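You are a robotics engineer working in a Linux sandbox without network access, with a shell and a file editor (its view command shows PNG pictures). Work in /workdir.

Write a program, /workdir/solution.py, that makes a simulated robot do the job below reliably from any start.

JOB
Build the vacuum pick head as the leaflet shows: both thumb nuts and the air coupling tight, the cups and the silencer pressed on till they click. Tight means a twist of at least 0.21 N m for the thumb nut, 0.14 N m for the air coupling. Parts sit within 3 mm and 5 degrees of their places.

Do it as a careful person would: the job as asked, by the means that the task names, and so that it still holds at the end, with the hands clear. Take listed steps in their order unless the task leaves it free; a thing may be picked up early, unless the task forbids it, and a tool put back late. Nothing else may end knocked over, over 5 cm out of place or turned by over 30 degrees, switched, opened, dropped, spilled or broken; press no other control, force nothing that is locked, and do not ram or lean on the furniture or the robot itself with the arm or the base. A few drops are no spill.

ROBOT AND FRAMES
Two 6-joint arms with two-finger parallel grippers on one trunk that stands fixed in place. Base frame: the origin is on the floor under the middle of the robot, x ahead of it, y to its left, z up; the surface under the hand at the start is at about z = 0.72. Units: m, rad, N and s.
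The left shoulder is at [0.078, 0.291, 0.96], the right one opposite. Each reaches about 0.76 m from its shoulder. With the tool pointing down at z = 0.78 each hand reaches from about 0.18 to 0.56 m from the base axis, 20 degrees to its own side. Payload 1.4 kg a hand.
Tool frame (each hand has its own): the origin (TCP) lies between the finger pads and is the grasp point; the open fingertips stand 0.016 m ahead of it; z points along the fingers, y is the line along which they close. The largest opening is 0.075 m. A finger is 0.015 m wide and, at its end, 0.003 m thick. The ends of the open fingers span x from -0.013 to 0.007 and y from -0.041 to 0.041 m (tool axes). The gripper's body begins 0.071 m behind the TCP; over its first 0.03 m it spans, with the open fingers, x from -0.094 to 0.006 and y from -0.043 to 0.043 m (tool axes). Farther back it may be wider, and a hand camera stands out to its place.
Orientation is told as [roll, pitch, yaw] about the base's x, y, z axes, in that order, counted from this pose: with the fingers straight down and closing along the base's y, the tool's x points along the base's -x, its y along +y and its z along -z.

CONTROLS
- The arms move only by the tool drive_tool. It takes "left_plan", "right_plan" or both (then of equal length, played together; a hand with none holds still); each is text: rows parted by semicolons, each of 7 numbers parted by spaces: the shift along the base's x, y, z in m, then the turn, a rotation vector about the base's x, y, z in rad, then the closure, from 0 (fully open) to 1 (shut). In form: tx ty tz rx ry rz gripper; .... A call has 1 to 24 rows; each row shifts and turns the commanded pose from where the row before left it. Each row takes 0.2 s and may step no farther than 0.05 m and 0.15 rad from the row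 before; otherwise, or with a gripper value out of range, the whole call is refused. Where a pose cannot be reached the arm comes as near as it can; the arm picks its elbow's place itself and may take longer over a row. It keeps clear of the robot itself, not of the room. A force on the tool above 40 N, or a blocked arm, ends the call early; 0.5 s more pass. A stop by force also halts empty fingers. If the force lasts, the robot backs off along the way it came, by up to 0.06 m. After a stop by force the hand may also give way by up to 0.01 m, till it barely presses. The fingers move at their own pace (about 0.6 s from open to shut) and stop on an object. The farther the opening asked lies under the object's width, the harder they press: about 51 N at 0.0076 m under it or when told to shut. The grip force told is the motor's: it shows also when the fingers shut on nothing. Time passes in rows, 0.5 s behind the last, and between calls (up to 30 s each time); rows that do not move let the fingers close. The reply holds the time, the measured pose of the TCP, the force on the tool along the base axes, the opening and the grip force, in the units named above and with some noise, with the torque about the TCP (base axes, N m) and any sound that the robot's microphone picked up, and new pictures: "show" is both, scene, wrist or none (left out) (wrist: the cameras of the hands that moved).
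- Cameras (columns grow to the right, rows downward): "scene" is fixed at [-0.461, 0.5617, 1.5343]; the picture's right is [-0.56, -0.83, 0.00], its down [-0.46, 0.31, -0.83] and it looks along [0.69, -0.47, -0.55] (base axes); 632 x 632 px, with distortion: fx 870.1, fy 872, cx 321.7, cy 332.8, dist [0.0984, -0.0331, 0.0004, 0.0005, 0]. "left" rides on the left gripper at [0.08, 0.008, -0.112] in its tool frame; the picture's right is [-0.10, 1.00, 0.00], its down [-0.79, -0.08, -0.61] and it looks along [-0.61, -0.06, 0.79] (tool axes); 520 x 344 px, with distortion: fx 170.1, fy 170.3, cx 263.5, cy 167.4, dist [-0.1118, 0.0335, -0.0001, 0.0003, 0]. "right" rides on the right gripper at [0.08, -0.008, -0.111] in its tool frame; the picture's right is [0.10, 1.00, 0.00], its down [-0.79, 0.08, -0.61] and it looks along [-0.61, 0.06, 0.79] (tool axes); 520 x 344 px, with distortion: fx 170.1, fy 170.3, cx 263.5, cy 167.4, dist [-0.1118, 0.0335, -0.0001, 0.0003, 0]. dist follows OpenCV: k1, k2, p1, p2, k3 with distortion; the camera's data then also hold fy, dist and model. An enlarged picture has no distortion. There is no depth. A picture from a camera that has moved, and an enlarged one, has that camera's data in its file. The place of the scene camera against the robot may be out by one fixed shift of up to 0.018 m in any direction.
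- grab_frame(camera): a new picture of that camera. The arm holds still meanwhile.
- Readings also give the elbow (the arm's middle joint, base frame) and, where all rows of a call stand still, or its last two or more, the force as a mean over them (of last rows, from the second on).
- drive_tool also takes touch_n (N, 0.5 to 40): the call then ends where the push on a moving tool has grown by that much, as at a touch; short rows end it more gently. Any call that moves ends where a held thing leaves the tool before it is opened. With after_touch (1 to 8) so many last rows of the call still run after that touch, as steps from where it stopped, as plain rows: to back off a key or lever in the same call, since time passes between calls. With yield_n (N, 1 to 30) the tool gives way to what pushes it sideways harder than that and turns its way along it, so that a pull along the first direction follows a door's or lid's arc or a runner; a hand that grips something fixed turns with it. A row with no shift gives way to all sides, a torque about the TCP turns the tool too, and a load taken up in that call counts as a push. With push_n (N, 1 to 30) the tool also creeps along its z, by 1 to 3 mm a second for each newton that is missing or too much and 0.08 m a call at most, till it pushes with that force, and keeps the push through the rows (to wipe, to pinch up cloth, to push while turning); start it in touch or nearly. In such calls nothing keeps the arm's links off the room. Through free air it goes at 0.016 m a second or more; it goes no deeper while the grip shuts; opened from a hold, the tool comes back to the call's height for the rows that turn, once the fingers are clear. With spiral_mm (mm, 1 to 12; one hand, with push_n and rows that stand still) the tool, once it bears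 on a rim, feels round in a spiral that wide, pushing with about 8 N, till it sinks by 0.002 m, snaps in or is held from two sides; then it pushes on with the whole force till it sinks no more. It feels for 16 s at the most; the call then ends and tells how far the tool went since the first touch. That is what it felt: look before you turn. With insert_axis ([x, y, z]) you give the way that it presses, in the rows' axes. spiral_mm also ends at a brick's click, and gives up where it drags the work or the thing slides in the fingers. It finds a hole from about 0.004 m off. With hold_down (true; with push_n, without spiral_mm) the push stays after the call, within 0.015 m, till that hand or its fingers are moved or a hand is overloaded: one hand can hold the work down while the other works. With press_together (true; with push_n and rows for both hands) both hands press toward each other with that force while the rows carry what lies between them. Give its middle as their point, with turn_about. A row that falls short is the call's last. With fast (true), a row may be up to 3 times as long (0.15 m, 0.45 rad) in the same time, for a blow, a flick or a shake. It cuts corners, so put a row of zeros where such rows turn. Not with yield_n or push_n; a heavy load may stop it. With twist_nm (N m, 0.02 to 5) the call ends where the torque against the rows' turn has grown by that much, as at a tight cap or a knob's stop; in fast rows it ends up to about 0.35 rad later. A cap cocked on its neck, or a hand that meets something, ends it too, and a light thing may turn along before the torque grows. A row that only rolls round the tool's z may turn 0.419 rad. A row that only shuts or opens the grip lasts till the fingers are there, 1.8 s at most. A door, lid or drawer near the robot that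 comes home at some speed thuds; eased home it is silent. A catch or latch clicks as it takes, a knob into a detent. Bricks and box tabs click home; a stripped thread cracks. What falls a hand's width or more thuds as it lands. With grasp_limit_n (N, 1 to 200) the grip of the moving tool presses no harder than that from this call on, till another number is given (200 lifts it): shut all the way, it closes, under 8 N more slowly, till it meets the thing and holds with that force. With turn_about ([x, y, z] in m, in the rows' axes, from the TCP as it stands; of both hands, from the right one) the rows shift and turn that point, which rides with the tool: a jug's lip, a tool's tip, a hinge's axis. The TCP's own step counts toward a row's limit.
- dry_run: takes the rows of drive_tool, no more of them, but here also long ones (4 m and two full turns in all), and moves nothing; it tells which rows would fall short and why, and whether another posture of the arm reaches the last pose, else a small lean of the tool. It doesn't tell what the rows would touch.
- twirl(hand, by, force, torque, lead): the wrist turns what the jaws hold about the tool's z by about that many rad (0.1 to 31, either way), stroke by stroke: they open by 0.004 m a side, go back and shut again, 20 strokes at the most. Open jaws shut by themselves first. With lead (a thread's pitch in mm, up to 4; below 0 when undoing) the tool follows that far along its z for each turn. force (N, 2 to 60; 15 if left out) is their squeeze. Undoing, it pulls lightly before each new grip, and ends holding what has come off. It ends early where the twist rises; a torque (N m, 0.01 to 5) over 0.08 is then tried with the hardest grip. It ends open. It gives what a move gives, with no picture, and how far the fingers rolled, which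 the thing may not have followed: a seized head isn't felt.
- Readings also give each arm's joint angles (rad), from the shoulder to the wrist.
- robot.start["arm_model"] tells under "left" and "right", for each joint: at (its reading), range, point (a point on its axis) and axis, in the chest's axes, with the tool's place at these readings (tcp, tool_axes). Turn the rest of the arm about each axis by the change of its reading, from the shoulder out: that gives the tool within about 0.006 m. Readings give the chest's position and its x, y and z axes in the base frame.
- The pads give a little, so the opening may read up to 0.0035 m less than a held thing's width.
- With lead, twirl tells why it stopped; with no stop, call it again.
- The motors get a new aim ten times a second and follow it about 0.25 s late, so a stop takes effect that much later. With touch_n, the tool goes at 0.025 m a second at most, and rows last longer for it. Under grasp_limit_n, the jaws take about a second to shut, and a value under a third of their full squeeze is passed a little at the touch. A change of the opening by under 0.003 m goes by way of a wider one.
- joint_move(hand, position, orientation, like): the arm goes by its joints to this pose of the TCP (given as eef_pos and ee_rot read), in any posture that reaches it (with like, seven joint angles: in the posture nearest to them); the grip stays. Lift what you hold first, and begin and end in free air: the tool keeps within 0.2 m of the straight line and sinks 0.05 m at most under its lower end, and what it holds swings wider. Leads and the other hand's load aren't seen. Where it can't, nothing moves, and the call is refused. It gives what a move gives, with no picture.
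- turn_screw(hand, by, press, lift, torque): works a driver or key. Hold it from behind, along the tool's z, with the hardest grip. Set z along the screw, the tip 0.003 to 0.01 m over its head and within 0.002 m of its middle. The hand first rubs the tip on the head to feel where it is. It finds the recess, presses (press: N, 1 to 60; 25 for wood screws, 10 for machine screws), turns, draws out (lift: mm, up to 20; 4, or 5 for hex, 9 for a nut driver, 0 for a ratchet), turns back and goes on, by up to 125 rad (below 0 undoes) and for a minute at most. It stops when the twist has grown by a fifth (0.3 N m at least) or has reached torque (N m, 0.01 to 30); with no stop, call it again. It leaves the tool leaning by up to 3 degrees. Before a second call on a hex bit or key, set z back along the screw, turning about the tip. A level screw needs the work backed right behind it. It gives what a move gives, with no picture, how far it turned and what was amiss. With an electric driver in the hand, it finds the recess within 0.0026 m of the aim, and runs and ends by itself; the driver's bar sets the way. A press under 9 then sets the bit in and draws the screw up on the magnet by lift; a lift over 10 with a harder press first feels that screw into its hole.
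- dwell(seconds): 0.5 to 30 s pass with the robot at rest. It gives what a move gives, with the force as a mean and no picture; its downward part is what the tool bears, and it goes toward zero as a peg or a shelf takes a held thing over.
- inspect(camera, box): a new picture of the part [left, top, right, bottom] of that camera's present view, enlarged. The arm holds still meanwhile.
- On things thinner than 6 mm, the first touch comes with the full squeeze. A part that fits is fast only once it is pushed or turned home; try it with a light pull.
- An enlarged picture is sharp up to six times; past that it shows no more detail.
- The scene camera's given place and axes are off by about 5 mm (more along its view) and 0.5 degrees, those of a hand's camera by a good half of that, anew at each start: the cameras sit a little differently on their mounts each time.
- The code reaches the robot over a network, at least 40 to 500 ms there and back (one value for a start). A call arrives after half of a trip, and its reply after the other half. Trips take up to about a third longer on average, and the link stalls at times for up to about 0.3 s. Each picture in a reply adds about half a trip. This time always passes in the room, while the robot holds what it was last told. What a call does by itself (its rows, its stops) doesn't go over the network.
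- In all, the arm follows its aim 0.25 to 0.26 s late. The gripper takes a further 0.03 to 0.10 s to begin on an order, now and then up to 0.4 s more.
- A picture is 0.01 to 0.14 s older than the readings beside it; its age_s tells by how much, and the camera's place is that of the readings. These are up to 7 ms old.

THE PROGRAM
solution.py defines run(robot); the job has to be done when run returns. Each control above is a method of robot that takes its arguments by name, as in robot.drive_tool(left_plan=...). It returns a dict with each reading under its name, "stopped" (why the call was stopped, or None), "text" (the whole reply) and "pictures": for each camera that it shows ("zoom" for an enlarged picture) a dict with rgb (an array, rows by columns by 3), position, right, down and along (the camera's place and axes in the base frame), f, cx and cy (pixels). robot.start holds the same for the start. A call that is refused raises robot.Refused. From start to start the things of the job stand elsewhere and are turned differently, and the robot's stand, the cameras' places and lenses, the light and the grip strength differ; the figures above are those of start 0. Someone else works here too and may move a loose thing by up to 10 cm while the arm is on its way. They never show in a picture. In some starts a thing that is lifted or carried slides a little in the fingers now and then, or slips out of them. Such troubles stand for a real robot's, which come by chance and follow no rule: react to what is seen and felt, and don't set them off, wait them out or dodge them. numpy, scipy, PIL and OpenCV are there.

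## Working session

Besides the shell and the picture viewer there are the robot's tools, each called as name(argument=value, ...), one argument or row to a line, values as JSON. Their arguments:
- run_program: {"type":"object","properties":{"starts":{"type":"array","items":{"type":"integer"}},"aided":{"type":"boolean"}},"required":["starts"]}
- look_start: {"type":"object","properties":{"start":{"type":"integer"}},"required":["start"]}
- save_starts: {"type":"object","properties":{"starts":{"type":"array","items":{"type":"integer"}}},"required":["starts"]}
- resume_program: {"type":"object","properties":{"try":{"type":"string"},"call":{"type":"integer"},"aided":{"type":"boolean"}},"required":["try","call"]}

Start 0 reads:
clock: 0.0
left_eef_pos: [0.2979, 0.1498, 1.0148]
left_ee_rot: [-0.005, 0.002, 0.0]
left_force: [-0.5, 0.0, -0.3]
left_moment: [-0.02, -0.01, -0.01]
left_gripper_width: 0.0752
left_gripper_force: 0.0
left_joint angles: [0.485, 0.188, 0.0, 1.48, 1.471, 1.564, 0.487]
left_elbow: [0.1201, 0.2655, 1.2188]
right_eef_pos: [0.2624, -0.4623, 0.9884]
right_ee_rot: [-0.014, 0.005, -0.002]
right_force: [-0.3, 0.0, 0.6]
right_moment: [-0.02, 0.01, -0.02]
right_gripper_width: 0.075
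right_gripper_force: 0.0
right_joint angles: [-0.574, 0.084, 0.0, 1.705, 1.349, 1.585, -0.574]
right_elbow: [0.0965, -0.3243, 1.2248]
chest position: [-0.0, 0.0001, 0.96]
chest axes: [[1.0, 0.0, 0.0], [0.0, 1.0, 0.0], [0.0, 0.0, 1.0]]
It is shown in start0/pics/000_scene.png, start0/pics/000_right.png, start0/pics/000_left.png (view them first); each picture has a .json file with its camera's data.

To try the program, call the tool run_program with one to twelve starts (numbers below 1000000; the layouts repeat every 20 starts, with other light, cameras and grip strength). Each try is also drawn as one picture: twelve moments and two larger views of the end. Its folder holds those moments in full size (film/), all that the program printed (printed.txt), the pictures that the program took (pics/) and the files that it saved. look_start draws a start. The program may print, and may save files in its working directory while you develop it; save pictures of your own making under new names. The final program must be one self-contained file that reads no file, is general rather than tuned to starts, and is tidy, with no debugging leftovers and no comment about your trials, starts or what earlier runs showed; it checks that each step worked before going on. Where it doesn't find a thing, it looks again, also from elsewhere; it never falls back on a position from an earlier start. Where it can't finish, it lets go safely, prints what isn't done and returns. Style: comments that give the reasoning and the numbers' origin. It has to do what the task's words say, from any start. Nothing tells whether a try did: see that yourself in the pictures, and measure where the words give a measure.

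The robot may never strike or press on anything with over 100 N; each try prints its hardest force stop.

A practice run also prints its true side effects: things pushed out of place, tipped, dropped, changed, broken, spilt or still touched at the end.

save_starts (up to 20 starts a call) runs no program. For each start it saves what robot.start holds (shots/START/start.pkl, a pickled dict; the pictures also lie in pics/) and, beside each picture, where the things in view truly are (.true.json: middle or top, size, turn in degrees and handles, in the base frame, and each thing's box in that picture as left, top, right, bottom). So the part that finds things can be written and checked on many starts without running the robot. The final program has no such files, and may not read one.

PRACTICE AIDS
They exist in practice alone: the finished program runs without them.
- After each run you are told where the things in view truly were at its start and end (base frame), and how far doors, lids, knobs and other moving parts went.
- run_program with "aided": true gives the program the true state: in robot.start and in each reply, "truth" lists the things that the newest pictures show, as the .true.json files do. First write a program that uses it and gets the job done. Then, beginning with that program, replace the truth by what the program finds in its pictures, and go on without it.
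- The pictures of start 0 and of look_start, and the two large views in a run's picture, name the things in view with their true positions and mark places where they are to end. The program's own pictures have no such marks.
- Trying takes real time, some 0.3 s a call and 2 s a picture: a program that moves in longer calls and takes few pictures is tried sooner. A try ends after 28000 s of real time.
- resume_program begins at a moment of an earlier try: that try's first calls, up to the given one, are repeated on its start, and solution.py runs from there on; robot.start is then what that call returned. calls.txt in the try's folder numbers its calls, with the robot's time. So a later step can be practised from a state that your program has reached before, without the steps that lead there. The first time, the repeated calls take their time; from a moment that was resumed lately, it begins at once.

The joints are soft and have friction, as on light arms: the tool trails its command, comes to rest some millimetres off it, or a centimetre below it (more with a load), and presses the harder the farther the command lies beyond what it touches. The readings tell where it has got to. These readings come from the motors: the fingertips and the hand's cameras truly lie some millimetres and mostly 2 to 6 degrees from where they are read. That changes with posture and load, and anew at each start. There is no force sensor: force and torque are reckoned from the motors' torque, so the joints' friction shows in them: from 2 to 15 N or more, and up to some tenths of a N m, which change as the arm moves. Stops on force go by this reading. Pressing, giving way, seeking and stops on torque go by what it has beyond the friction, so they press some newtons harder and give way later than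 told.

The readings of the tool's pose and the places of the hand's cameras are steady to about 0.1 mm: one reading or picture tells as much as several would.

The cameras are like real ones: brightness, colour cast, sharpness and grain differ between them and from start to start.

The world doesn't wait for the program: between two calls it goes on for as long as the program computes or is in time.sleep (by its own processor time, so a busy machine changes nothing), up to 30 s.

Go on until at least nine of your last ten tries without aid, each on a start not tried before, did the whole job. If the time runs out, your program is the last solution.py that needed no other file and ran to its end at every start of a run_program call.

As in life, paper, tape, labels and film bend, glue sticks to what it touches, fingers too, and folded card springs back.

```bash
cd /workdir; ls -laR . | head -50; cat start0/pics/*.json; nproc; free -g; python3 -c "import cv2, scipy, numpy; print(cv2.__version__, scipy.__version__, numpy.__version__)"
```

```text
.:
total 16
drwxr-xr-x  4 agent agent 4096 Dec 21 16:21 .
drwxr-xr-x 22 root  root  4096 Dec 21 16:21 ..
drwxr-xr-x  2 agent agent 4096 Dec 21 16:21 pics
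drwxr-xr-x  3 agent agent 4096 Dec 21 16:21 start0

./pics:
total 8
drwxr-xr-x 2 agent agent 4096 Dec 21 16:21 .
drwxr-xr-x 4 agent agent 4096 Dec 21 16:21 ..

./start0:
total 12
drwxr-xr-x 3 agent agent 4096 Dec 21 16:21 .
drwxr-xr-x 4 agent agent 4096 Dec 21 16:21 ..
drwxr-xr-x 2 agent agent 4096 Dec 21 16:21 pics

./start0/pics:
total 952
drwxr-xr-x 2 agent agent   4096 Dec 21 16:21 .
drwxr-xr-x 3 agent agent   4096 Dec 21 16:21 ..
-rw-r--r-- 1 agent agent    277 Jan  1  1970 000_left.json
-rw-r--r-- 1 agent agent 231261 Jan  1  1970 000_left.png
-rw-r--r-- 1 agent agent    276 Jan  1  1970 000_right.json
-rw-r--r-- 1 agent agent 223837 Jan  1  1970 000_right.png
-rw-r--r-- 1 agent agent    276 Jan  1  1970 000_scene.json
-rw-r--r-- 1 agent agent 493086 Jan  1  1970 000_scene.png
{"position": [0.218, 0.1583, 1.1258], "right": [0.0975, 0.9952, -0.0059], "down": [0.7876, -0.0735, 0.6118], "along": [0.6085, -0.0643, -0.791], "f": 170.1, "cx": 263.5, "cy": 167.4, "fy": 170.3, "dist": [-0.1118, 0.0335, -0.0001, 0.0003, 0], "model": "radial", "age_s": 0.021}{"position": [0.1831, -0.4683, 1.1009], "right": [-0.0955, 0.9954, -0.013], "down": [0.7888, 0.0835, 0.609], "along": [0.6072, 0.0479, -0.7931], "f": 170.1, "cx": 263.5, "cy": 167.4, "fy": 170.3, "dist": [-0.1118, 0.0335, -0.0001, 0.0003, 0], "model": "radial", "age_s": 0.04}{"position": [-0.461, 0.5617, 1.5343], "right": [-0.5602, -0.8284, 0.0], "down": [-0.4589, 0.3103, -0.8325], "along": [0.6896, -0.4664, -0.554], "f": 870.1, "cx": 321.7, "cy": 332.8, "fy": 872.0, "dist": [0.0984, -0.0331, 0.0004, 0.0005, 0], "model": "radial", "age_s": 0.028}2
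               total        used        free      shared  buff/cache   available
Mem:               3           0           3           0           0           3
Swap:              0           0           0
4.12.0 1.16.1 2.3.5
```

View /workdir/start0/pics/000_scene.png

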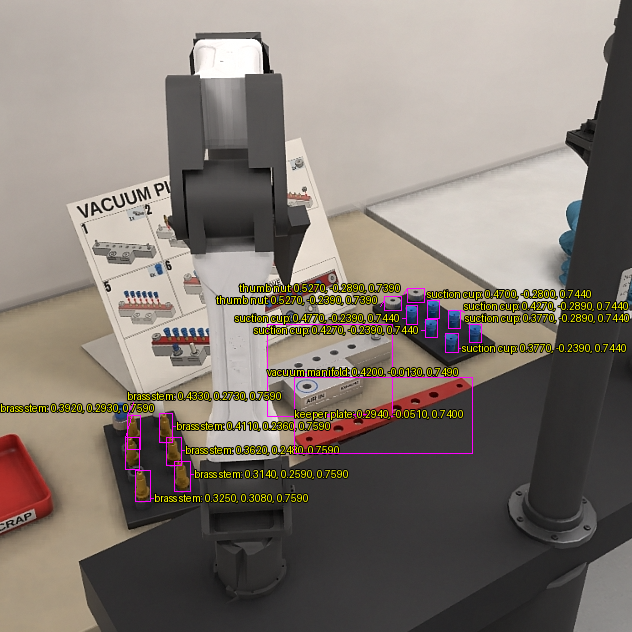

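View /workdir/start0/pics/000_right.png

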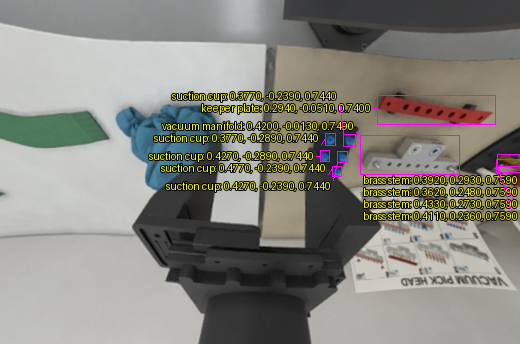

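View /workdir/start0/pics/000_left.png

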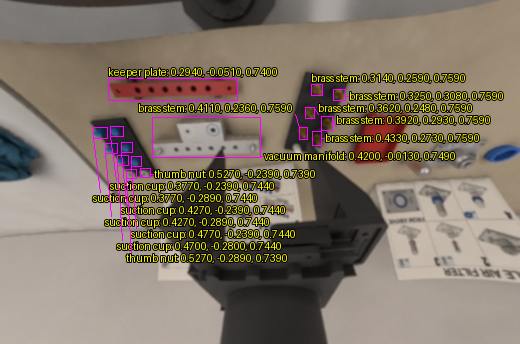

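save_starts(
  starts=[0,1,2,3,4,5,6,7,8,9,10,11,12,13,14,15,16,17,18,19],
)

```text
shots/0: start.pkl, pics/000_scene.true.json, pics/000_right.true.json, pics/000_left.true.json
shots/1: start.pkl, pics/000_scene.true.json, pics/000_right.true.json, pics/000_left.true.json
shots/2: start.pkl, pics/000_scene.true.json, pics/000_right.true.json, pics/000_left.true.json
shots/3: start.pkl, pics/000_scene.true.json, pics/000_right.true.json, pics/000_left.true.json
shots/4: start.pkl, pics/000_scene.true.json, pics/000_right.true.json, pics/000_left.true.json
shots/5: start.pkl, pics/000_scene.true.json, pics/000_right.true.json, pics/000_left.true.json
shots/6: start.pkl, pics/000_scene.true.json, pics/000_right.true.json, pics/000_left.true.json
shots/7: start.pkl, pics/000_scene.true.json, pics/000_right.true.json, pics/000_left.true.json
shots/8: start.pkl, pics/000_scene.true.json, pics/000_right.true.json, pics/000_left.true.json
shots/9: start.pkl, pics/000_scene.true.json, pics/000_right.true.json, pics/000_left.true.json
shots/10: start.pkl, pics/000_scene.true.json, pics/000_right.true.json, pics/000_left.true.json
shots/11: start.pkl, pics/000_scene.true.json, pics/000_right.true.json, pics/000_left.true.json
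shots/12: start.pkl, pics/000_scene.true.json, pics/000_right.true.json, pics/000_left.true.json
shots/13: start.pkl, pics/000_scene.true.json, pics/000_right.true.json, pics/000_left.true.json
shots/14: start.pkl, pics/000_scene.true.json, pics/000_right.true.json, pics/000_left.true.json
shots/15: start.pkl, pics/000_scene.true.json, pics/000_right.true.json, pics/000_left.true.json
shots/16: start.pkl, pics/000_scene.true.json, pics/000_right.true.json, pics/000_left.true.json
shots/17: start.pkl, pics/000_scene.true.json, pics/000_right.true.json, pics/000_left.true.json
shots/18: start.pkl, pics/000_scene.true.json, pics/000_right.true.json, pics/000_left.true.json
shots/19: start.pkl, pics/000_scene.true.json, pics/000_right.true.json, pics/000_left.true.json
```

```bash
cd /workdir; ls -R shots/0; cat shots/0/pics/000_scene.true.json; echo; python3 -c "
import pickle
d=pickle.load(open('shots/0/start.pkl','rb'))
for k,v in d.items():
    if k=='pictures':
        for c,p in v.items():
            print(c,{a:(b if a!='rgb' else b.shape) for a,b in p.items()})
    else: print(k,repr(v))
"
```

```text
shots/0:
pics
start.pkl

shots/0/pics:
000_left.json
000_left.png
000_left.true.json
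000_right.json
000_right.png
000_right.true.json
000_scene.json
000_scene.png
000_scene.true.json
{"time_s": 0.0, "things": [{"name": "vacuum manifold", "centre": [0.42, -0.013, 0.749], "size": [0.284, 0.092, 0.058], "yaw": -92.0, "tilt": 0, "foot_top_z": [0.72, 0.778], "box": [267, 324, 392, 416]}, {"name": "brass stem", "centre": [0.325, 0.308, 0.759], "size": [0.018, 0.018, 0.054], "yaw": -103.0, "tilt": 0, "foot_top_z": [0.732, 0.786], "box": [135, 470, 150, 501]}, {"name": "brass stem", "centre": [0.314, 0.259, 0.759], "size": [0.018, 0.018, 0.054], "yaw": -103.0, "tilt": 0, "foot_top_z": [0.732, 0.786], "box": [174, 461, 190, 491]}, {"name": "brass stem", "centre": [0.392, 0.293, 0.759], "size": [0.018, 0.018, 0.054], "yaw": 161.0, "tilt": 0, "foot_top_z": [0.732, 0.786], "box": [125, 437, 139, 469]}, {"name": "brass stem", "centre": [0.362, 0.248, 0.759], "size": [0.018, 0.018, 0.054], "yaw": -103.0, "tilt": 0, "foot_top_z": [0.732, 0.786], "box": [166, 437, 181, 465]}, {"name": "brass stem", "centre": [0.433, 0.273, 0.759], "size": [0.018, 0.018, 0.054], "yaw": 150.0, "tilt": 0, "foot_top_z": [0.732, 0.786], "box": [127, 415, 140, 449]}, {"name": "brass stem", "centre": [0.411, 0.236, 0.759], "size": [0.018, 0.018, 0.054], "yaw": -103.0, "tilt": 0, "foot_top_z": [0.732, 0.786], "box": [159, 413, 172, 442]}, {"name": "keeper plate", "centre": [0.294, -0.051, 0.74], "size": [0.282, 0.03, 0.008], "yaw": -95.0, "tilt": 0, "foot_top_z": [0.736, 0.744], "box": [294, 377, 472, 453]}, {"name": "suction cup", "centre": [0.377, -0.239, 0.744], "size": [0.02, 0.02, 0.024], "yaw": -90.0, "tilt": 0, "foot_top_z": [0.732, 0.756], "box": [445, 333, 458, 352]}, {"name": "suction cup", "centre": [0.377, -0.289, 0.744], "size": [0.02, 0.02, 0.024], "yaw": -90.0, "tilt": 0, "foot_top_z":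 [0.732, 0.756], "box": [469, 324, 481, 342]}, {"name": "suction cup", "centre": [0.427, -0.239, 0.744], "size": [0.02, 0.02, 0.024], "yaw": -90.0, "tilt": 0, "foot_top_z": [0.732, 0.756], "box": [425, 319, 437, 337]}, {"name": "suction cup", "centre": [0.427, -0.289, 0.744], "size": [0.02, 0.02, 0.024], "yaw": -90.0, "tilt": 0, "foot_top_z": [0.732, 0.756], "box": [448, 310, 460, 328]}, {"name": "suction cup", "centre": [0.477, -0.239, 0.744], "size": [0.02, 0.02, 0.024], "yaw": -90.0, "tilt": 0, "foot_top_z": [0.732, 0.756], "box": [406, 305, 417, 324]}, {"name": "suction cup", "centre": [0.47, -0.28, 0.744], "size": [0.02, 0.02, 0.024], "yaw": -123.0, "tilt": 0, "foot_top_z": [0.732, 0.756], "box": [427, 300, 439, 318]}, {"name": "thumb nut", "centre": [0.527, -0.239, 0.739], "size": [0.028, 0.028, 0.015], "yaw": -90.0, "tilt": 0, "foot_top_z": [0.732, 0.747], "box": [384, 296, 401, 310]}, {"name": "thumb nut", "centre": [0.527, -0.289, 0.739], "size": [0.028, 0.028, 0.015], "yaw": -90.0, "tilt": 0, "foot_top_z": [0.732, 0.747], "box": [407, 288, 424, 302]}]}
stopped None
text 'clock: 0.0\nleft_eef_pos: [0.2979, 0.1498, 1.0148]\nleft_ee_rot: [-0.005, 0.002, 0.0]\nleft_force: [-0.5, 0.0, -0.3]\nleft_moment: [-0.02, -0.01, -0.01]\nleft_gripper_width: 0.0752\nleft_gripper_force: 0.0\nleft_joint angles: [0.485, 0.188, 0.0, 1.48, 1.471, 1.564, 0.487]\nleft_elbow: [0.1201, 0.2655, 1.2188]\nright_eef_pos: [0.2624, -0.4623, 0.9884]\nright_ee_rot: [-0.014, 0.005, -0.002]\nright_force: [-0.3, 0.0, 0.6]\nright_moment: [-0.02, 0.01, -0.02]\nright_gripper_width: 0.075\nright_gripper_force: 0.0\nright_joint angles: [-0.574, 0.084, 0.0, 1.705, 1.349, 1.585, -0.574]\nright_elbow: [0.0965, -0.3243, 1.2248]\nchest position: [-0.0, 0.0001, 0.96]\nchest axes: [[1.0, 0.0, 0.0], [0.0, 1.0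, 0.0], [0.0, 0.0, 1.0]]'
clock 0.0
left_eef_pos [0.2979, 0.1498, 1.0148]
left_ee_rot [-0.005, 0.002, 0.0]
left_force [-0.5, 0.0, -0.3]
left_moment [-0.02, -0.01, -0.01]
left_gripper_width 0.0752
left_gripper_force 0.0
left_joint angles [0.485, 0.188, 0.0, 1.48, 1.471, 1.564, 0.487]
left_elbow [0.1201, 0.2655, 1.2188]
right_eef_pos [0.2624, -0.4623, 0.9884]
right_ee_rot [-0.014, 0.005, -0.002]
right_force [-0.3, 0.0, 0.6]
right_moment [-0.02, 0.01, -0.02]
right_gripper_width 0.075
right_gripper_force 0.0
right_joint angles [-0.574, 0.084, 0.0, 1.705, 1.349, 1.585, -0.574]
right_elbow [0.0965, -0.3243, 1.2248]
chest position [-0.0, 0.0001, 0.96]
chest axes [[1.0, 0.0, 0.0], [0.0, 1.0, 0.0], [0.0, 0.0, 1.0]]
scene {'position': array([-0.461 ,  0.5617,  1.5343]), 'right': array([-0.5602, -0.8284,  0.    ]), 'down': array([-0.4589,  0.3103, -0.8325]), 'along': array([ 0.6896, -0.4664, -0.554 ]), 'f': 870.1, 'cx': 321.7, 'cy': 332.8, 'fy': 872.0, 'dist': array([ 0.0984, -0.0331,  0.0004,  0.0005,  0.    ]), 'model': 'radial', 'age_s': 0.028, 'rgb': (632, 632, 3)}
right {'position': array([ 0.1831, -0.4683,  1.1009]), 'right': array([-0.0955,  0.9954, -0.013 ]), 'down': array([0.7888, 0.0835, 0.609 ]), 'along': array([ 0.6072,  0.0479, -0.7931]), 'f': 170.1, 'cx': 263.5, 'cy': 167.4, 'fy': 170.3, 'dist': array([-1.118e-01,  3.350e-02, -1.000e-04,  3.000e-04,  0.000e+00]), 'model': 'radial', 'age_s': 0.04, 'rgb': (344, 520, 3)}
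left {'position': array([0.218 , 0.1583, 1.1258]), 'right': array([ 0.0975,  0.9952, -0.0059]), 'down': array([ 0.7876, -0.0735,  0.6118]), 'along': array([ 0.6085, -0.0643, -0.791 ]), 'f': 170.1, 'cx': 263.5, 'cy': 167.4, 'fy': 170.3, 'dist': array([-1.118e-01,  3.350e-02, -1.000e-04,  3.000e-04,  0.000e+00]), 'model': 'radial', 'age_s': 0.021, 'rgb': (344, 520, 3)}
arm_model {'left': {'at': [0.48555, 0.18919, 0.0, 1.48039, 1.47149, 1.56434, 0.48625], 'range': [[-2.58309, 3.01942], [-1.53589, 2.05949], [0.0, 0.0], [0.03491, 3.05433], [-1.53589, 1.53589], [0.03491, 3.10669], [-2.05949, 2.05949]], 'point': [[0.06, 0.3, -0.0409], [0.0777, 0.2906, 0.0], [0.0777, 0.2906, 0.0], [0.1216, 0.2675, 0.2593], [0.3424, 0.1509, 0.2949], [0.3774, 0.1325, 0.2209], [0.3424, 0.1507, 0.1856]], 'axis': [[0.0, 0.0, -1.0], [0.4667, 0.8844, 0.0], [0.0, 0.0, 0.0], [0.4667, 0.8844, 0.0], [0.4667, 0.8844, 0.0], [0.8844, -0.4667, 0.0006], [0.0024, 0.0059, 1.0]], 'slides': [False, False, False, False, False, False, False], 'tcp': [0.2981, 0.1499, 0.0547], 'tool_axes': [[-1.0, -0.0008, 0.0024], [-0.0008, 1.0, -0.0059], [-0.0024, -0.0059, -1.0]]}, 'right': {'at': [-0.57509, 0.08412, 0.0, 1.70501, 1.34914, 1.58458, -0.57369], 'range': [[-2.58309, 3.01942], [-1.53589, 2.05949], [0.0, 0.0], [0.03491, 3.05433], [-1.53589, 1.53589], [0.03491, 3.10669], [-2.05949, 2.05949]], 'point': [[0.06, -0.3, -0.0409], [0.0768, -0.3109, 0.0], [0.0768, -0.3109, 0.0], [0.0954, -0.3229, 0.2631], [0.307, -0.4601, 0.2686], [0.3404, -0.4817, 0.1947], [0.3071, -0.4607, 0.1593]], 'axis': [[0.0, 0.0, 1.0], [0.5439, 0.8392, 0.0], [0.0, 0.0, 0.0], [0.5439, 0.8392, 0.0], [0.5439, 0.8392, 0.0], [-0.8392, 0.5439, -0.0033], [-0.0047, -0.0133, -0.9999]], 'slides': [False, False, False, False, False, False, False], 'tcp': [0.2625, -0.4624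, 0.0285], 'tool_axes': [[-1.0, 0.0014, 0.0047], [0.0013, 0.9999, -0.0133], [-0.0047, -0.0133, -0.9999]]}}
```

```bash
cd /workdir; mkdir -p view; python3 -c "
import pickle, numpy as np
from PIL import Image
for b in range(4):
    ims=[pickle.load(open(f'shots/{i}/start.pkl','rb'))['pictures']['scene']['rgb'] for i in range(b*6,min(20,b*6+6))]
    while len(ims)<6: ims.append(np.zeros_like(ims[0]))
    Image.fromarray(np.vstack([np.hstack(ims[:3]),np.hstack(ims[3:])])).save(f'view/scenes{b}.png')
"
```

```text
(no output)
```

View /workdir/view/scenes0.png

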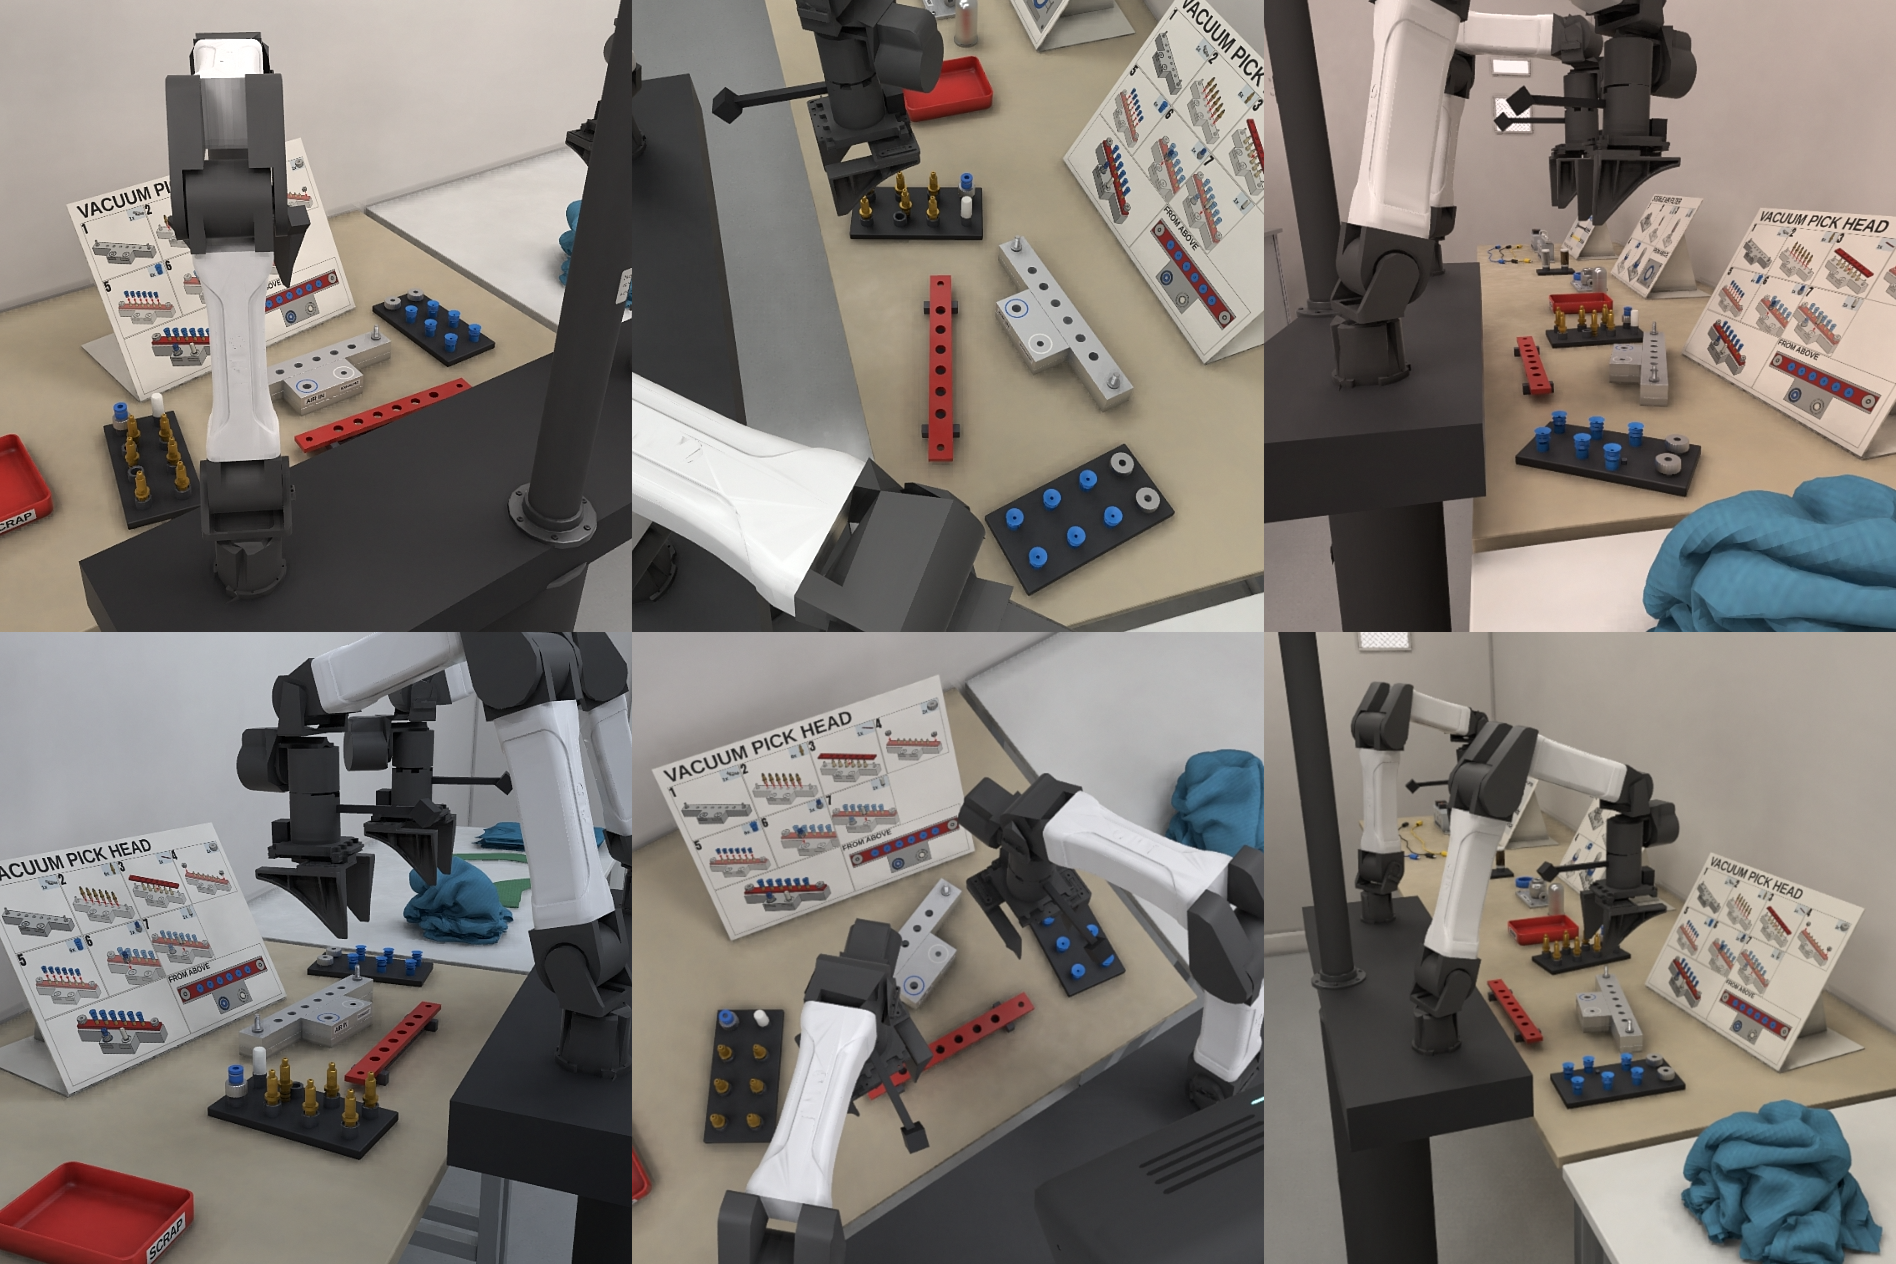

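View /workdir/view/scenes1.png

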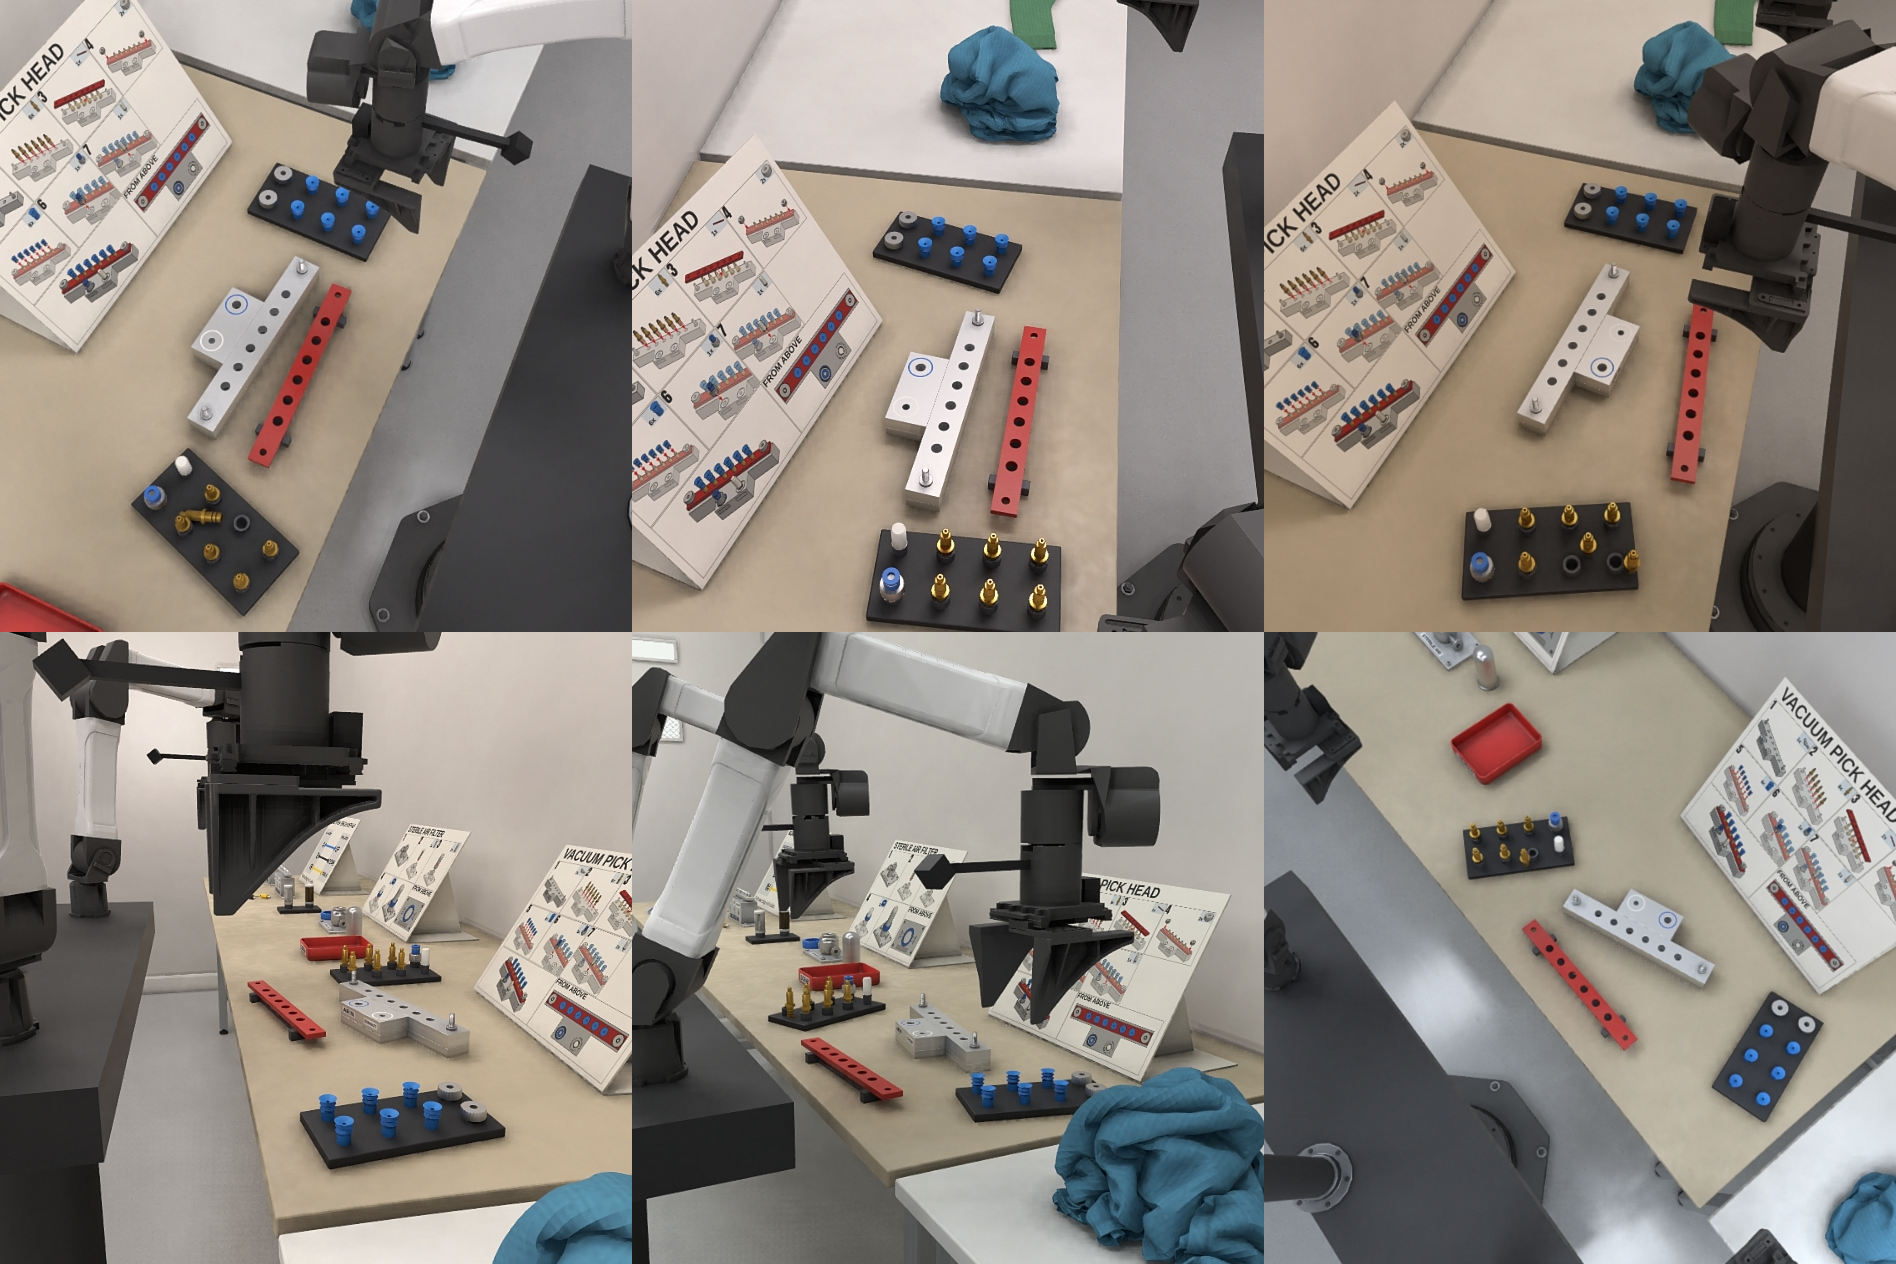

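View /workdir/view/scenes2.png

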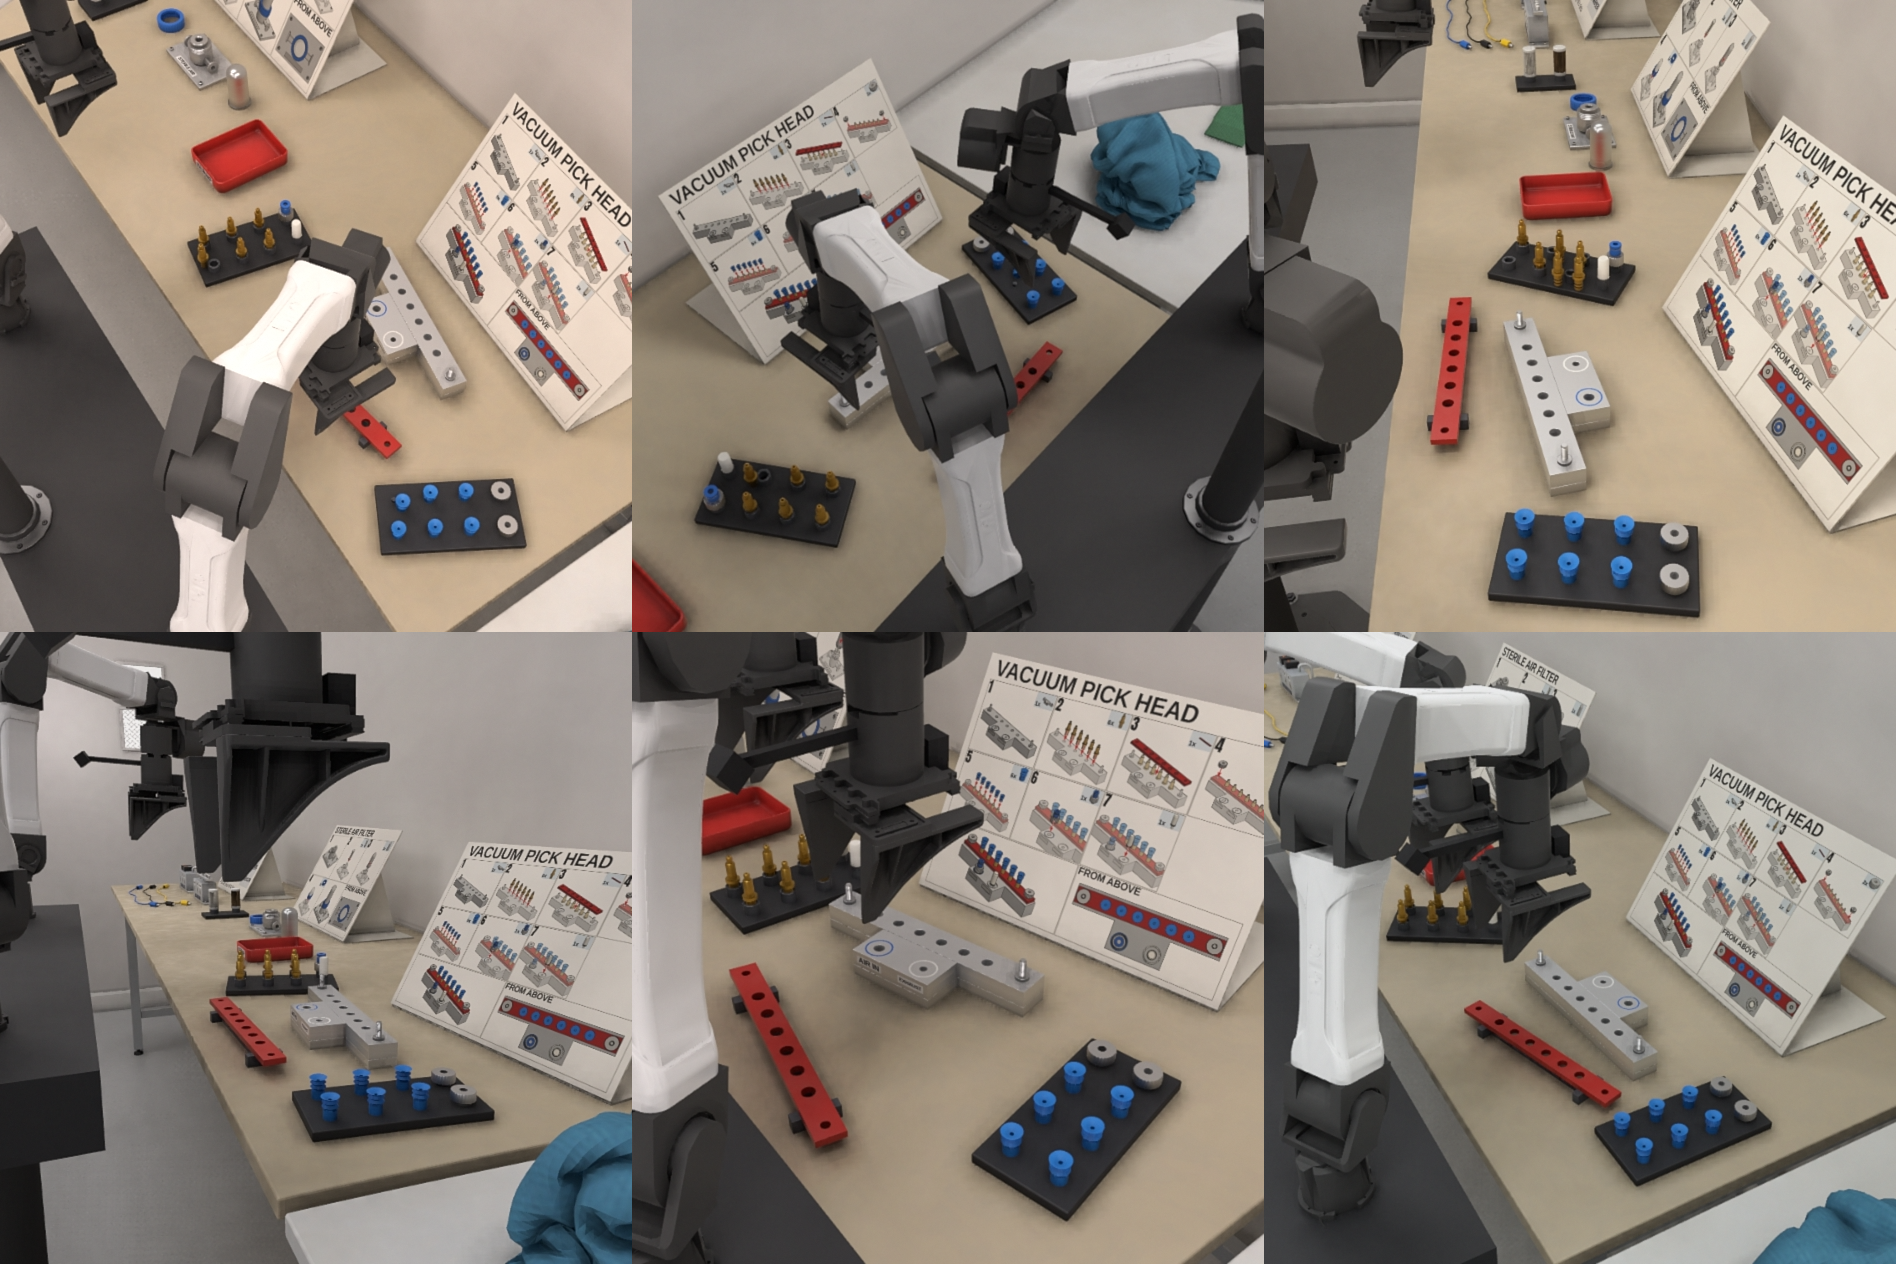

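```bash
cd /workdir; python3 -c "
import json,pickle
for i in range(20):
    T={}
    for c in ['scene','left','right']:
        for t in json.load(open(f'shots/{i}/pics/000_{c}.true.json'))['things']:
            T[(t['name'],tuple(t['centre']))]=t
    d=pickle.load(open(f'shots/{i}/start.pkl','rb'))
    print('==',i,'cam',d['pictures']['scene']['position'],'f',d['pictures']['scene']['f'],d['pictures']['left']['f'],d['pictures']['right']['f'], d['chest position'])
    n={}
    for k,t in sorted(T.items()):
        n[k[0]]=n.get(k[0],0)+1
        if k[0] not in('brass stem','suction cup') or t['tilt']!=0 or i==0 and n[k[0]]==1:
            print('  ',t['name'],t['centre'],t['size'] if i<1 or t['tilt'] else '',t['yaw'],t['tilt'], {a:b for a,b in t.items() if a not in('name','centre','size','yaw','tilt','foot_top_z','box')} or '')
    print('  ',n.get('brass stem'),n.get('suction cup'))
"
```

```text
== 0 cam [-0.461   0.5617  1.5343] f 870.1 170.1 170.1 [-0.0, 0.0001, 0.96]
   brass stem [0.314, 0.259, 0.759] [0.018, 0.018, 0.054] -103.0 0 
   keeper plate [0.294, -0.051, 0.74] [0.282, 0.03, 0.008] -95.0 0 
   suction cup [0.377, -0.289, 0.744] [0.02, 0.02, 0.024] -90.0 0 
   thumb nut [0.527, -0.289, 0.739] [0.028, 0.028, 0.015] -90.0 0 
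   thumb nut [0.527, -0.239, 0.739] [0.028, 0.028, 0.015] -90.0 0 
   vacuum manifold [0.42, -0.013, 0.749] [0.284, 0.092, 0.058] -92.0 0 
   6 6
== 1 cam [ 0.2946 -0.5945  1.6069] f 755.1 170.1 170.1 [-0.0001, -0.0001, 0.9602]
   keeper plate [0.411, -0.079, 0.74]  -105.0 0 
   thumb nut [0.583, -0.279, 0.739]  -77.0 0 
   thumb nut [0.594, -0.327, 0.739]  -77.0 0 
   vacuum manifold [0.562, -0.06, 0.749]  -79.0 0 
   6 6
== 2 cam [ 0.165  -0.8338  1.0535] f 547.7 170.1 170.1 [-0.0001, 0.0001, 0.96]
   keeper plate [0.243, 0.059, 0.74]  -89.0 0 
   thumb nut [0.357, -0.322, 0.739]  -121.0 0 
   thumb nut [0.383, -0.279, 0.739]  -121.0 0 
   vacuum manifold [0.422, 0.02, 0.749]  -107.0 0 
   6 6
== 3 cam [0.0019 1.1055 1.2263] f 870.1 170.1 170.1 [0.0002, 0.0, 0.96]
   keeper plate [0.331, 0.065, 0.74]  -93.0 0 
   thumb nut [0.552, -0.205, 0.739]  -85.0 0 
   thumb nut [0.557, -0.254, 0.739]  -85.0 0 
   vacuum manifold [0.453, 0.027, 0.749]  -101.0 0 
   6 6
== 4 cam [0.0282 0.1394 2.0122] f 870.1 170.1 170.1 [0.0001, 0.0, 0.96]
   keeper plate [0.334, -0.059, 0.74]  -93.0 0 
   thumb nut [0.466, -0.357, 0.739]  -98.0 0 
   thumb nut [0.472, -0.307, 0.739]  -98.0 0 
   vacuum manifold [0.474, -0.081, 0.749]  -68.0 0 
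   6 6
== 5 cam [-0.1252 -1.4262  1.4367] f 870.1 170.1 170.1 [0.0, -0.0001, 0.9598]
   keeper plate [0.263, 0.033, 0.74]  -90.0 0 
   thumb nut [0.426, -0.299, 0.739]  -92.0 0 
   thumb nut [0.428, -0.249, 0.739]  -92.0 0 
   vacuum manifold [0.422, -0.031, 0.749]  -102.0 0 
   6 6
== 6 cam [0.2196 0.3487 1.754 ] f 806.4 170.1 170.1 [0.0001, -0.0, 0.9598]
   brass stem [0.449, 0.189, 0.74] [0.018, 0.018, 0.054] -75.0 98 
   keeper plate [0.416, -0.042, 0.74]  -89.0 0 
   thumb nut [0.579, -0.327, 0.739]  -92.0 0 
   thumb nut [0.58, -0.277, 0.739]  -92.0 0 
   vacuum manifold [0.516, -0.057, 0.749]  85.0 0 
   6 6
== 7 cam [0.4119 0.6506 1.5946] f 843.2 170.1 170.1 [0.0002, -0.0, 0.96]
   keeper plate [0.419, 0.02, 0.74]  -93.0 0 
   thumb nut [0.619, -0.312, 0.739]  -104.0 0 
   thumb nut [0.631, -0.264, 0.739]  -104.0 0 
   vacuum manifold [0.529, 0.012, 0.749]  83.0 0 
   6 6
== 8 cam [0.3211 0.5355 1.5503] f 693.9 170.1 170.1 [-0.0001, -0.0, 0.9599]
   keeper plate [0.325, 0.029, 0.74]  -84.0 0 
   thumb nut [0.564, -0.294, 0.739]  -91.0 0 
   thumb nut [0.565, -0.244, 0.739]  -91.0 0 
   vacuum manifold [0.47, 0.012, 0.749]  -98.0 0 
   6 6
== 9 cam [ 0.2446 -0.9013  1.0863] f 625.2 170.1 170.1 [0.0, -0.0, 0.96]
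   keeper plate [0.376, 0.063, 0.74]  -78.0 0 
   thumb nut [0.522, -0.277, 0.739]  -83.0 0 
   thumb nut [0.528, -0.327, 0.739]  -83.0 0 
   vacuum manifold [0.526, -0.011, 0.749]  -71.0 0 
   6 6
== 10 cam [-0.0583 -1.1596  1.1551] f 870.1 170.1 170.1 [0.0001, -0.0001, 0.96]
   keeper plate [0.363, -0.024, 0.74]  -85.0 0 
   thumb nut [0.625, -0.267, 0.739]  -103.0 0 
   thumb nut [0.636, -0.218, 0.739]  -103.0 0 
   vacuum manifold [0.54, 0.064, 0.749]  -97.0 0 
   6 6
== 11 cam [ 0.2355 -0.2287  1.8033] f 636.1 170.1 170.1 [-0.0, -0.0, 0.9601]
   keeper plate [0.425, 0.023, 0.74]  -89.0 0 
   thumb nut [0.663, -0.227, 0.739]  -73.0 0 
   thumb nut [0.677, -0.275, 0.739]  -73.0 0 
   vacuum manifold [0.583, 0.031, 0.749]  111.0 0 
   6 6
== 12 cam [ 0.0322 -0.5583  1.9003] f 870.1 170.1 170.1 [-0.0, -0.0001, 0.9601]
   keeper plate [0.42, -0.003, 0.74]  -82.0 0 
   thumb nut [0.503, -0.318, 0.739]  -120.0 0 
   thumb nut [0.528, -0.274, 0.739]  -120.0 0 
   vacuum manifold [0.58, 0.037, 0.749]  -101.0 0 
   6 6
== 13 cam [-0.1232  0.5859  1.8431] f 870.1 170.1 170.1 [-0.0, 0.0002, 0.96]
   keeper plate [0.288, 0.002, 0.74]  -86.0 0 
   suction cup [0.441, -0.226, 0.741] [0.02, 0.02, 0.024] -131.0 85 
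   thumb nut [0.512, -0.277, 0.739]  -106.0 0 
   thumb nut [0.525, -0.229, 0.739]  -106.0 0 
   vacuum manifold [0.478, 0.029, 0.749]  86.0 0 
   6 6
== 14 cam [ 0.4366 -0.8147  1.4099] f 831.7 170.1 170.1 [0.0001, -0.0001, 0.9601]
   keeper plate [0.372, 0.016, 0.74]  -94.0 0 
   thumb nut [0.583, -0.336, 0.739]  -102.0 0 
   thumb nut [0.594, -0.287, 0.739]  -102.0 0 
   vacuum manifold [0.503, -0.056, 0.749]  98.0 0 
   6 6
== 15 cam [ 0.157  -0.9093  1.0554] f 656.5 170.1 170.1 [-0.0, 0.0001, 0.96]
   keeper plate [0.363, -0.042, 0.74]  -88.0 0 
   thumb nut [0.533, -0.346, 0.739]  -96.0 0 
   thumb nut [0.538, -0.296, 0.739]  -96.0 0 
   vacuum manifold [0.488, -0.062, 0.749]  -94.0 0 
   6 6
== 16 cam [ 0.011  -0.6536  1.3161] f 870.1 170.1 170.1 [0.0, 0.0002, 0.9601]
   keeper plate [0.275, -0.032, 0.74]  -101.0 0 
   thumb nut [0.514, -0.236, 0.739]  -77.0 0 
   thumb nut [0.526, -0.285, 0.739]  -77.0 0 
   vacuum manifold [0.466, 0.006, 0.749]  -76.0 0 
   6 6
== 17 cam [-0.0271 -0.9142  1.5073] f 870.1 170.1 170.1 [0.0001, -0.0, 0.96]
   keeper plate [0.382, -0.078, 0.74]  -74.0 0 
   thumb nut [0.554, -0.312, 0.739]  -90.0 0 
   thumb nut [0.554, -0.262, 0.739]  -90.0 0 
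   vacuum manifold [0.508, -0.034, 0.749]  94.0 0 
   6 6
== 18 cam [ 0.1854 -0.8728  1.6598] f 870.1 170.1 170.1 [0.0001, -0.0001, 0.96]
   keeper plate [0.31, 0.1, 0.74]  -85.0 0 
   thumb nut [0.462, -0.183, 0.739]  -88.0 0 
   thumb nut [0.464, -0.233, 0.739]  -88.0 0 
   vacuum manifold [0.471, 0.092, 0.749]  -107.0 0 
   6 6
== 19 cam [-0.0654 -0.4897  1.9025] f 870.1 170.1 170.1 [0.0, -0.0001, 0.9601]
   brass stem [0.463, 0.151, 0.729] [0.018, 0.018, 0.054] -105.0 98 
   keeper plate [0.36, 0.109, 0.74]  -98.0 0 
   thumb nut [0.445, -0.319, 0.739]  -114.0 0 
   thumb nut [0.466, -0.274, 0.739]  -114.0 0 
   vacuum manifold [0.522, 0.06, 0.749]  -91.0 0 
   6 6
```

```bash
cd /workdir; cat > solution.py <<'E'
import numpy as np
from PIL import Image
def run(robot):
    print([m for m in dir(robot) if not m.startswith('_')])
    boxes=[(20,40,350,330),(25,120,135,230),(90,100,200,210),(150,80,260,190),(220,55,330,165),(45,180,155,290),(115,160,225,270),(175,140,285,250),(75,215,185,325),(205,170,335,300)]
    for i,b in enumerate(boxes):
        r=robot.inspect(camera='scene',box=list(b))
        p=r['pictures']['zoom']
        if i<2: print(r['text'], {k:(v if k!='rgb' else v.shape) for k,v in p.items()})
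        Image.fromarray(p['rgb']).save(f'z{i}.png')
    r=robot.inspect(camera='left',box=[200,100,290,190])
    p=r['pictures']['zoom']
    print(r['text'], {k:(v if k!='rgb' else v.shape) for k,v in p.items()})
    r=robot.inspect(camera='left',box=[0,0,520,344])
    p=r['pictures']['zoom']
    print(r['text'], {k:(v if k!='rgb' else v.shape) for k,v in p.items()})
    r=robot.inspect(camera='left',box=[160,60,360,200])
    p=r['pictures']['zoom']
    print(r['text'], {k:(v if k!='rgb' else v.shape) for k,v in p.items()})
E
```

```text
(no output)
```

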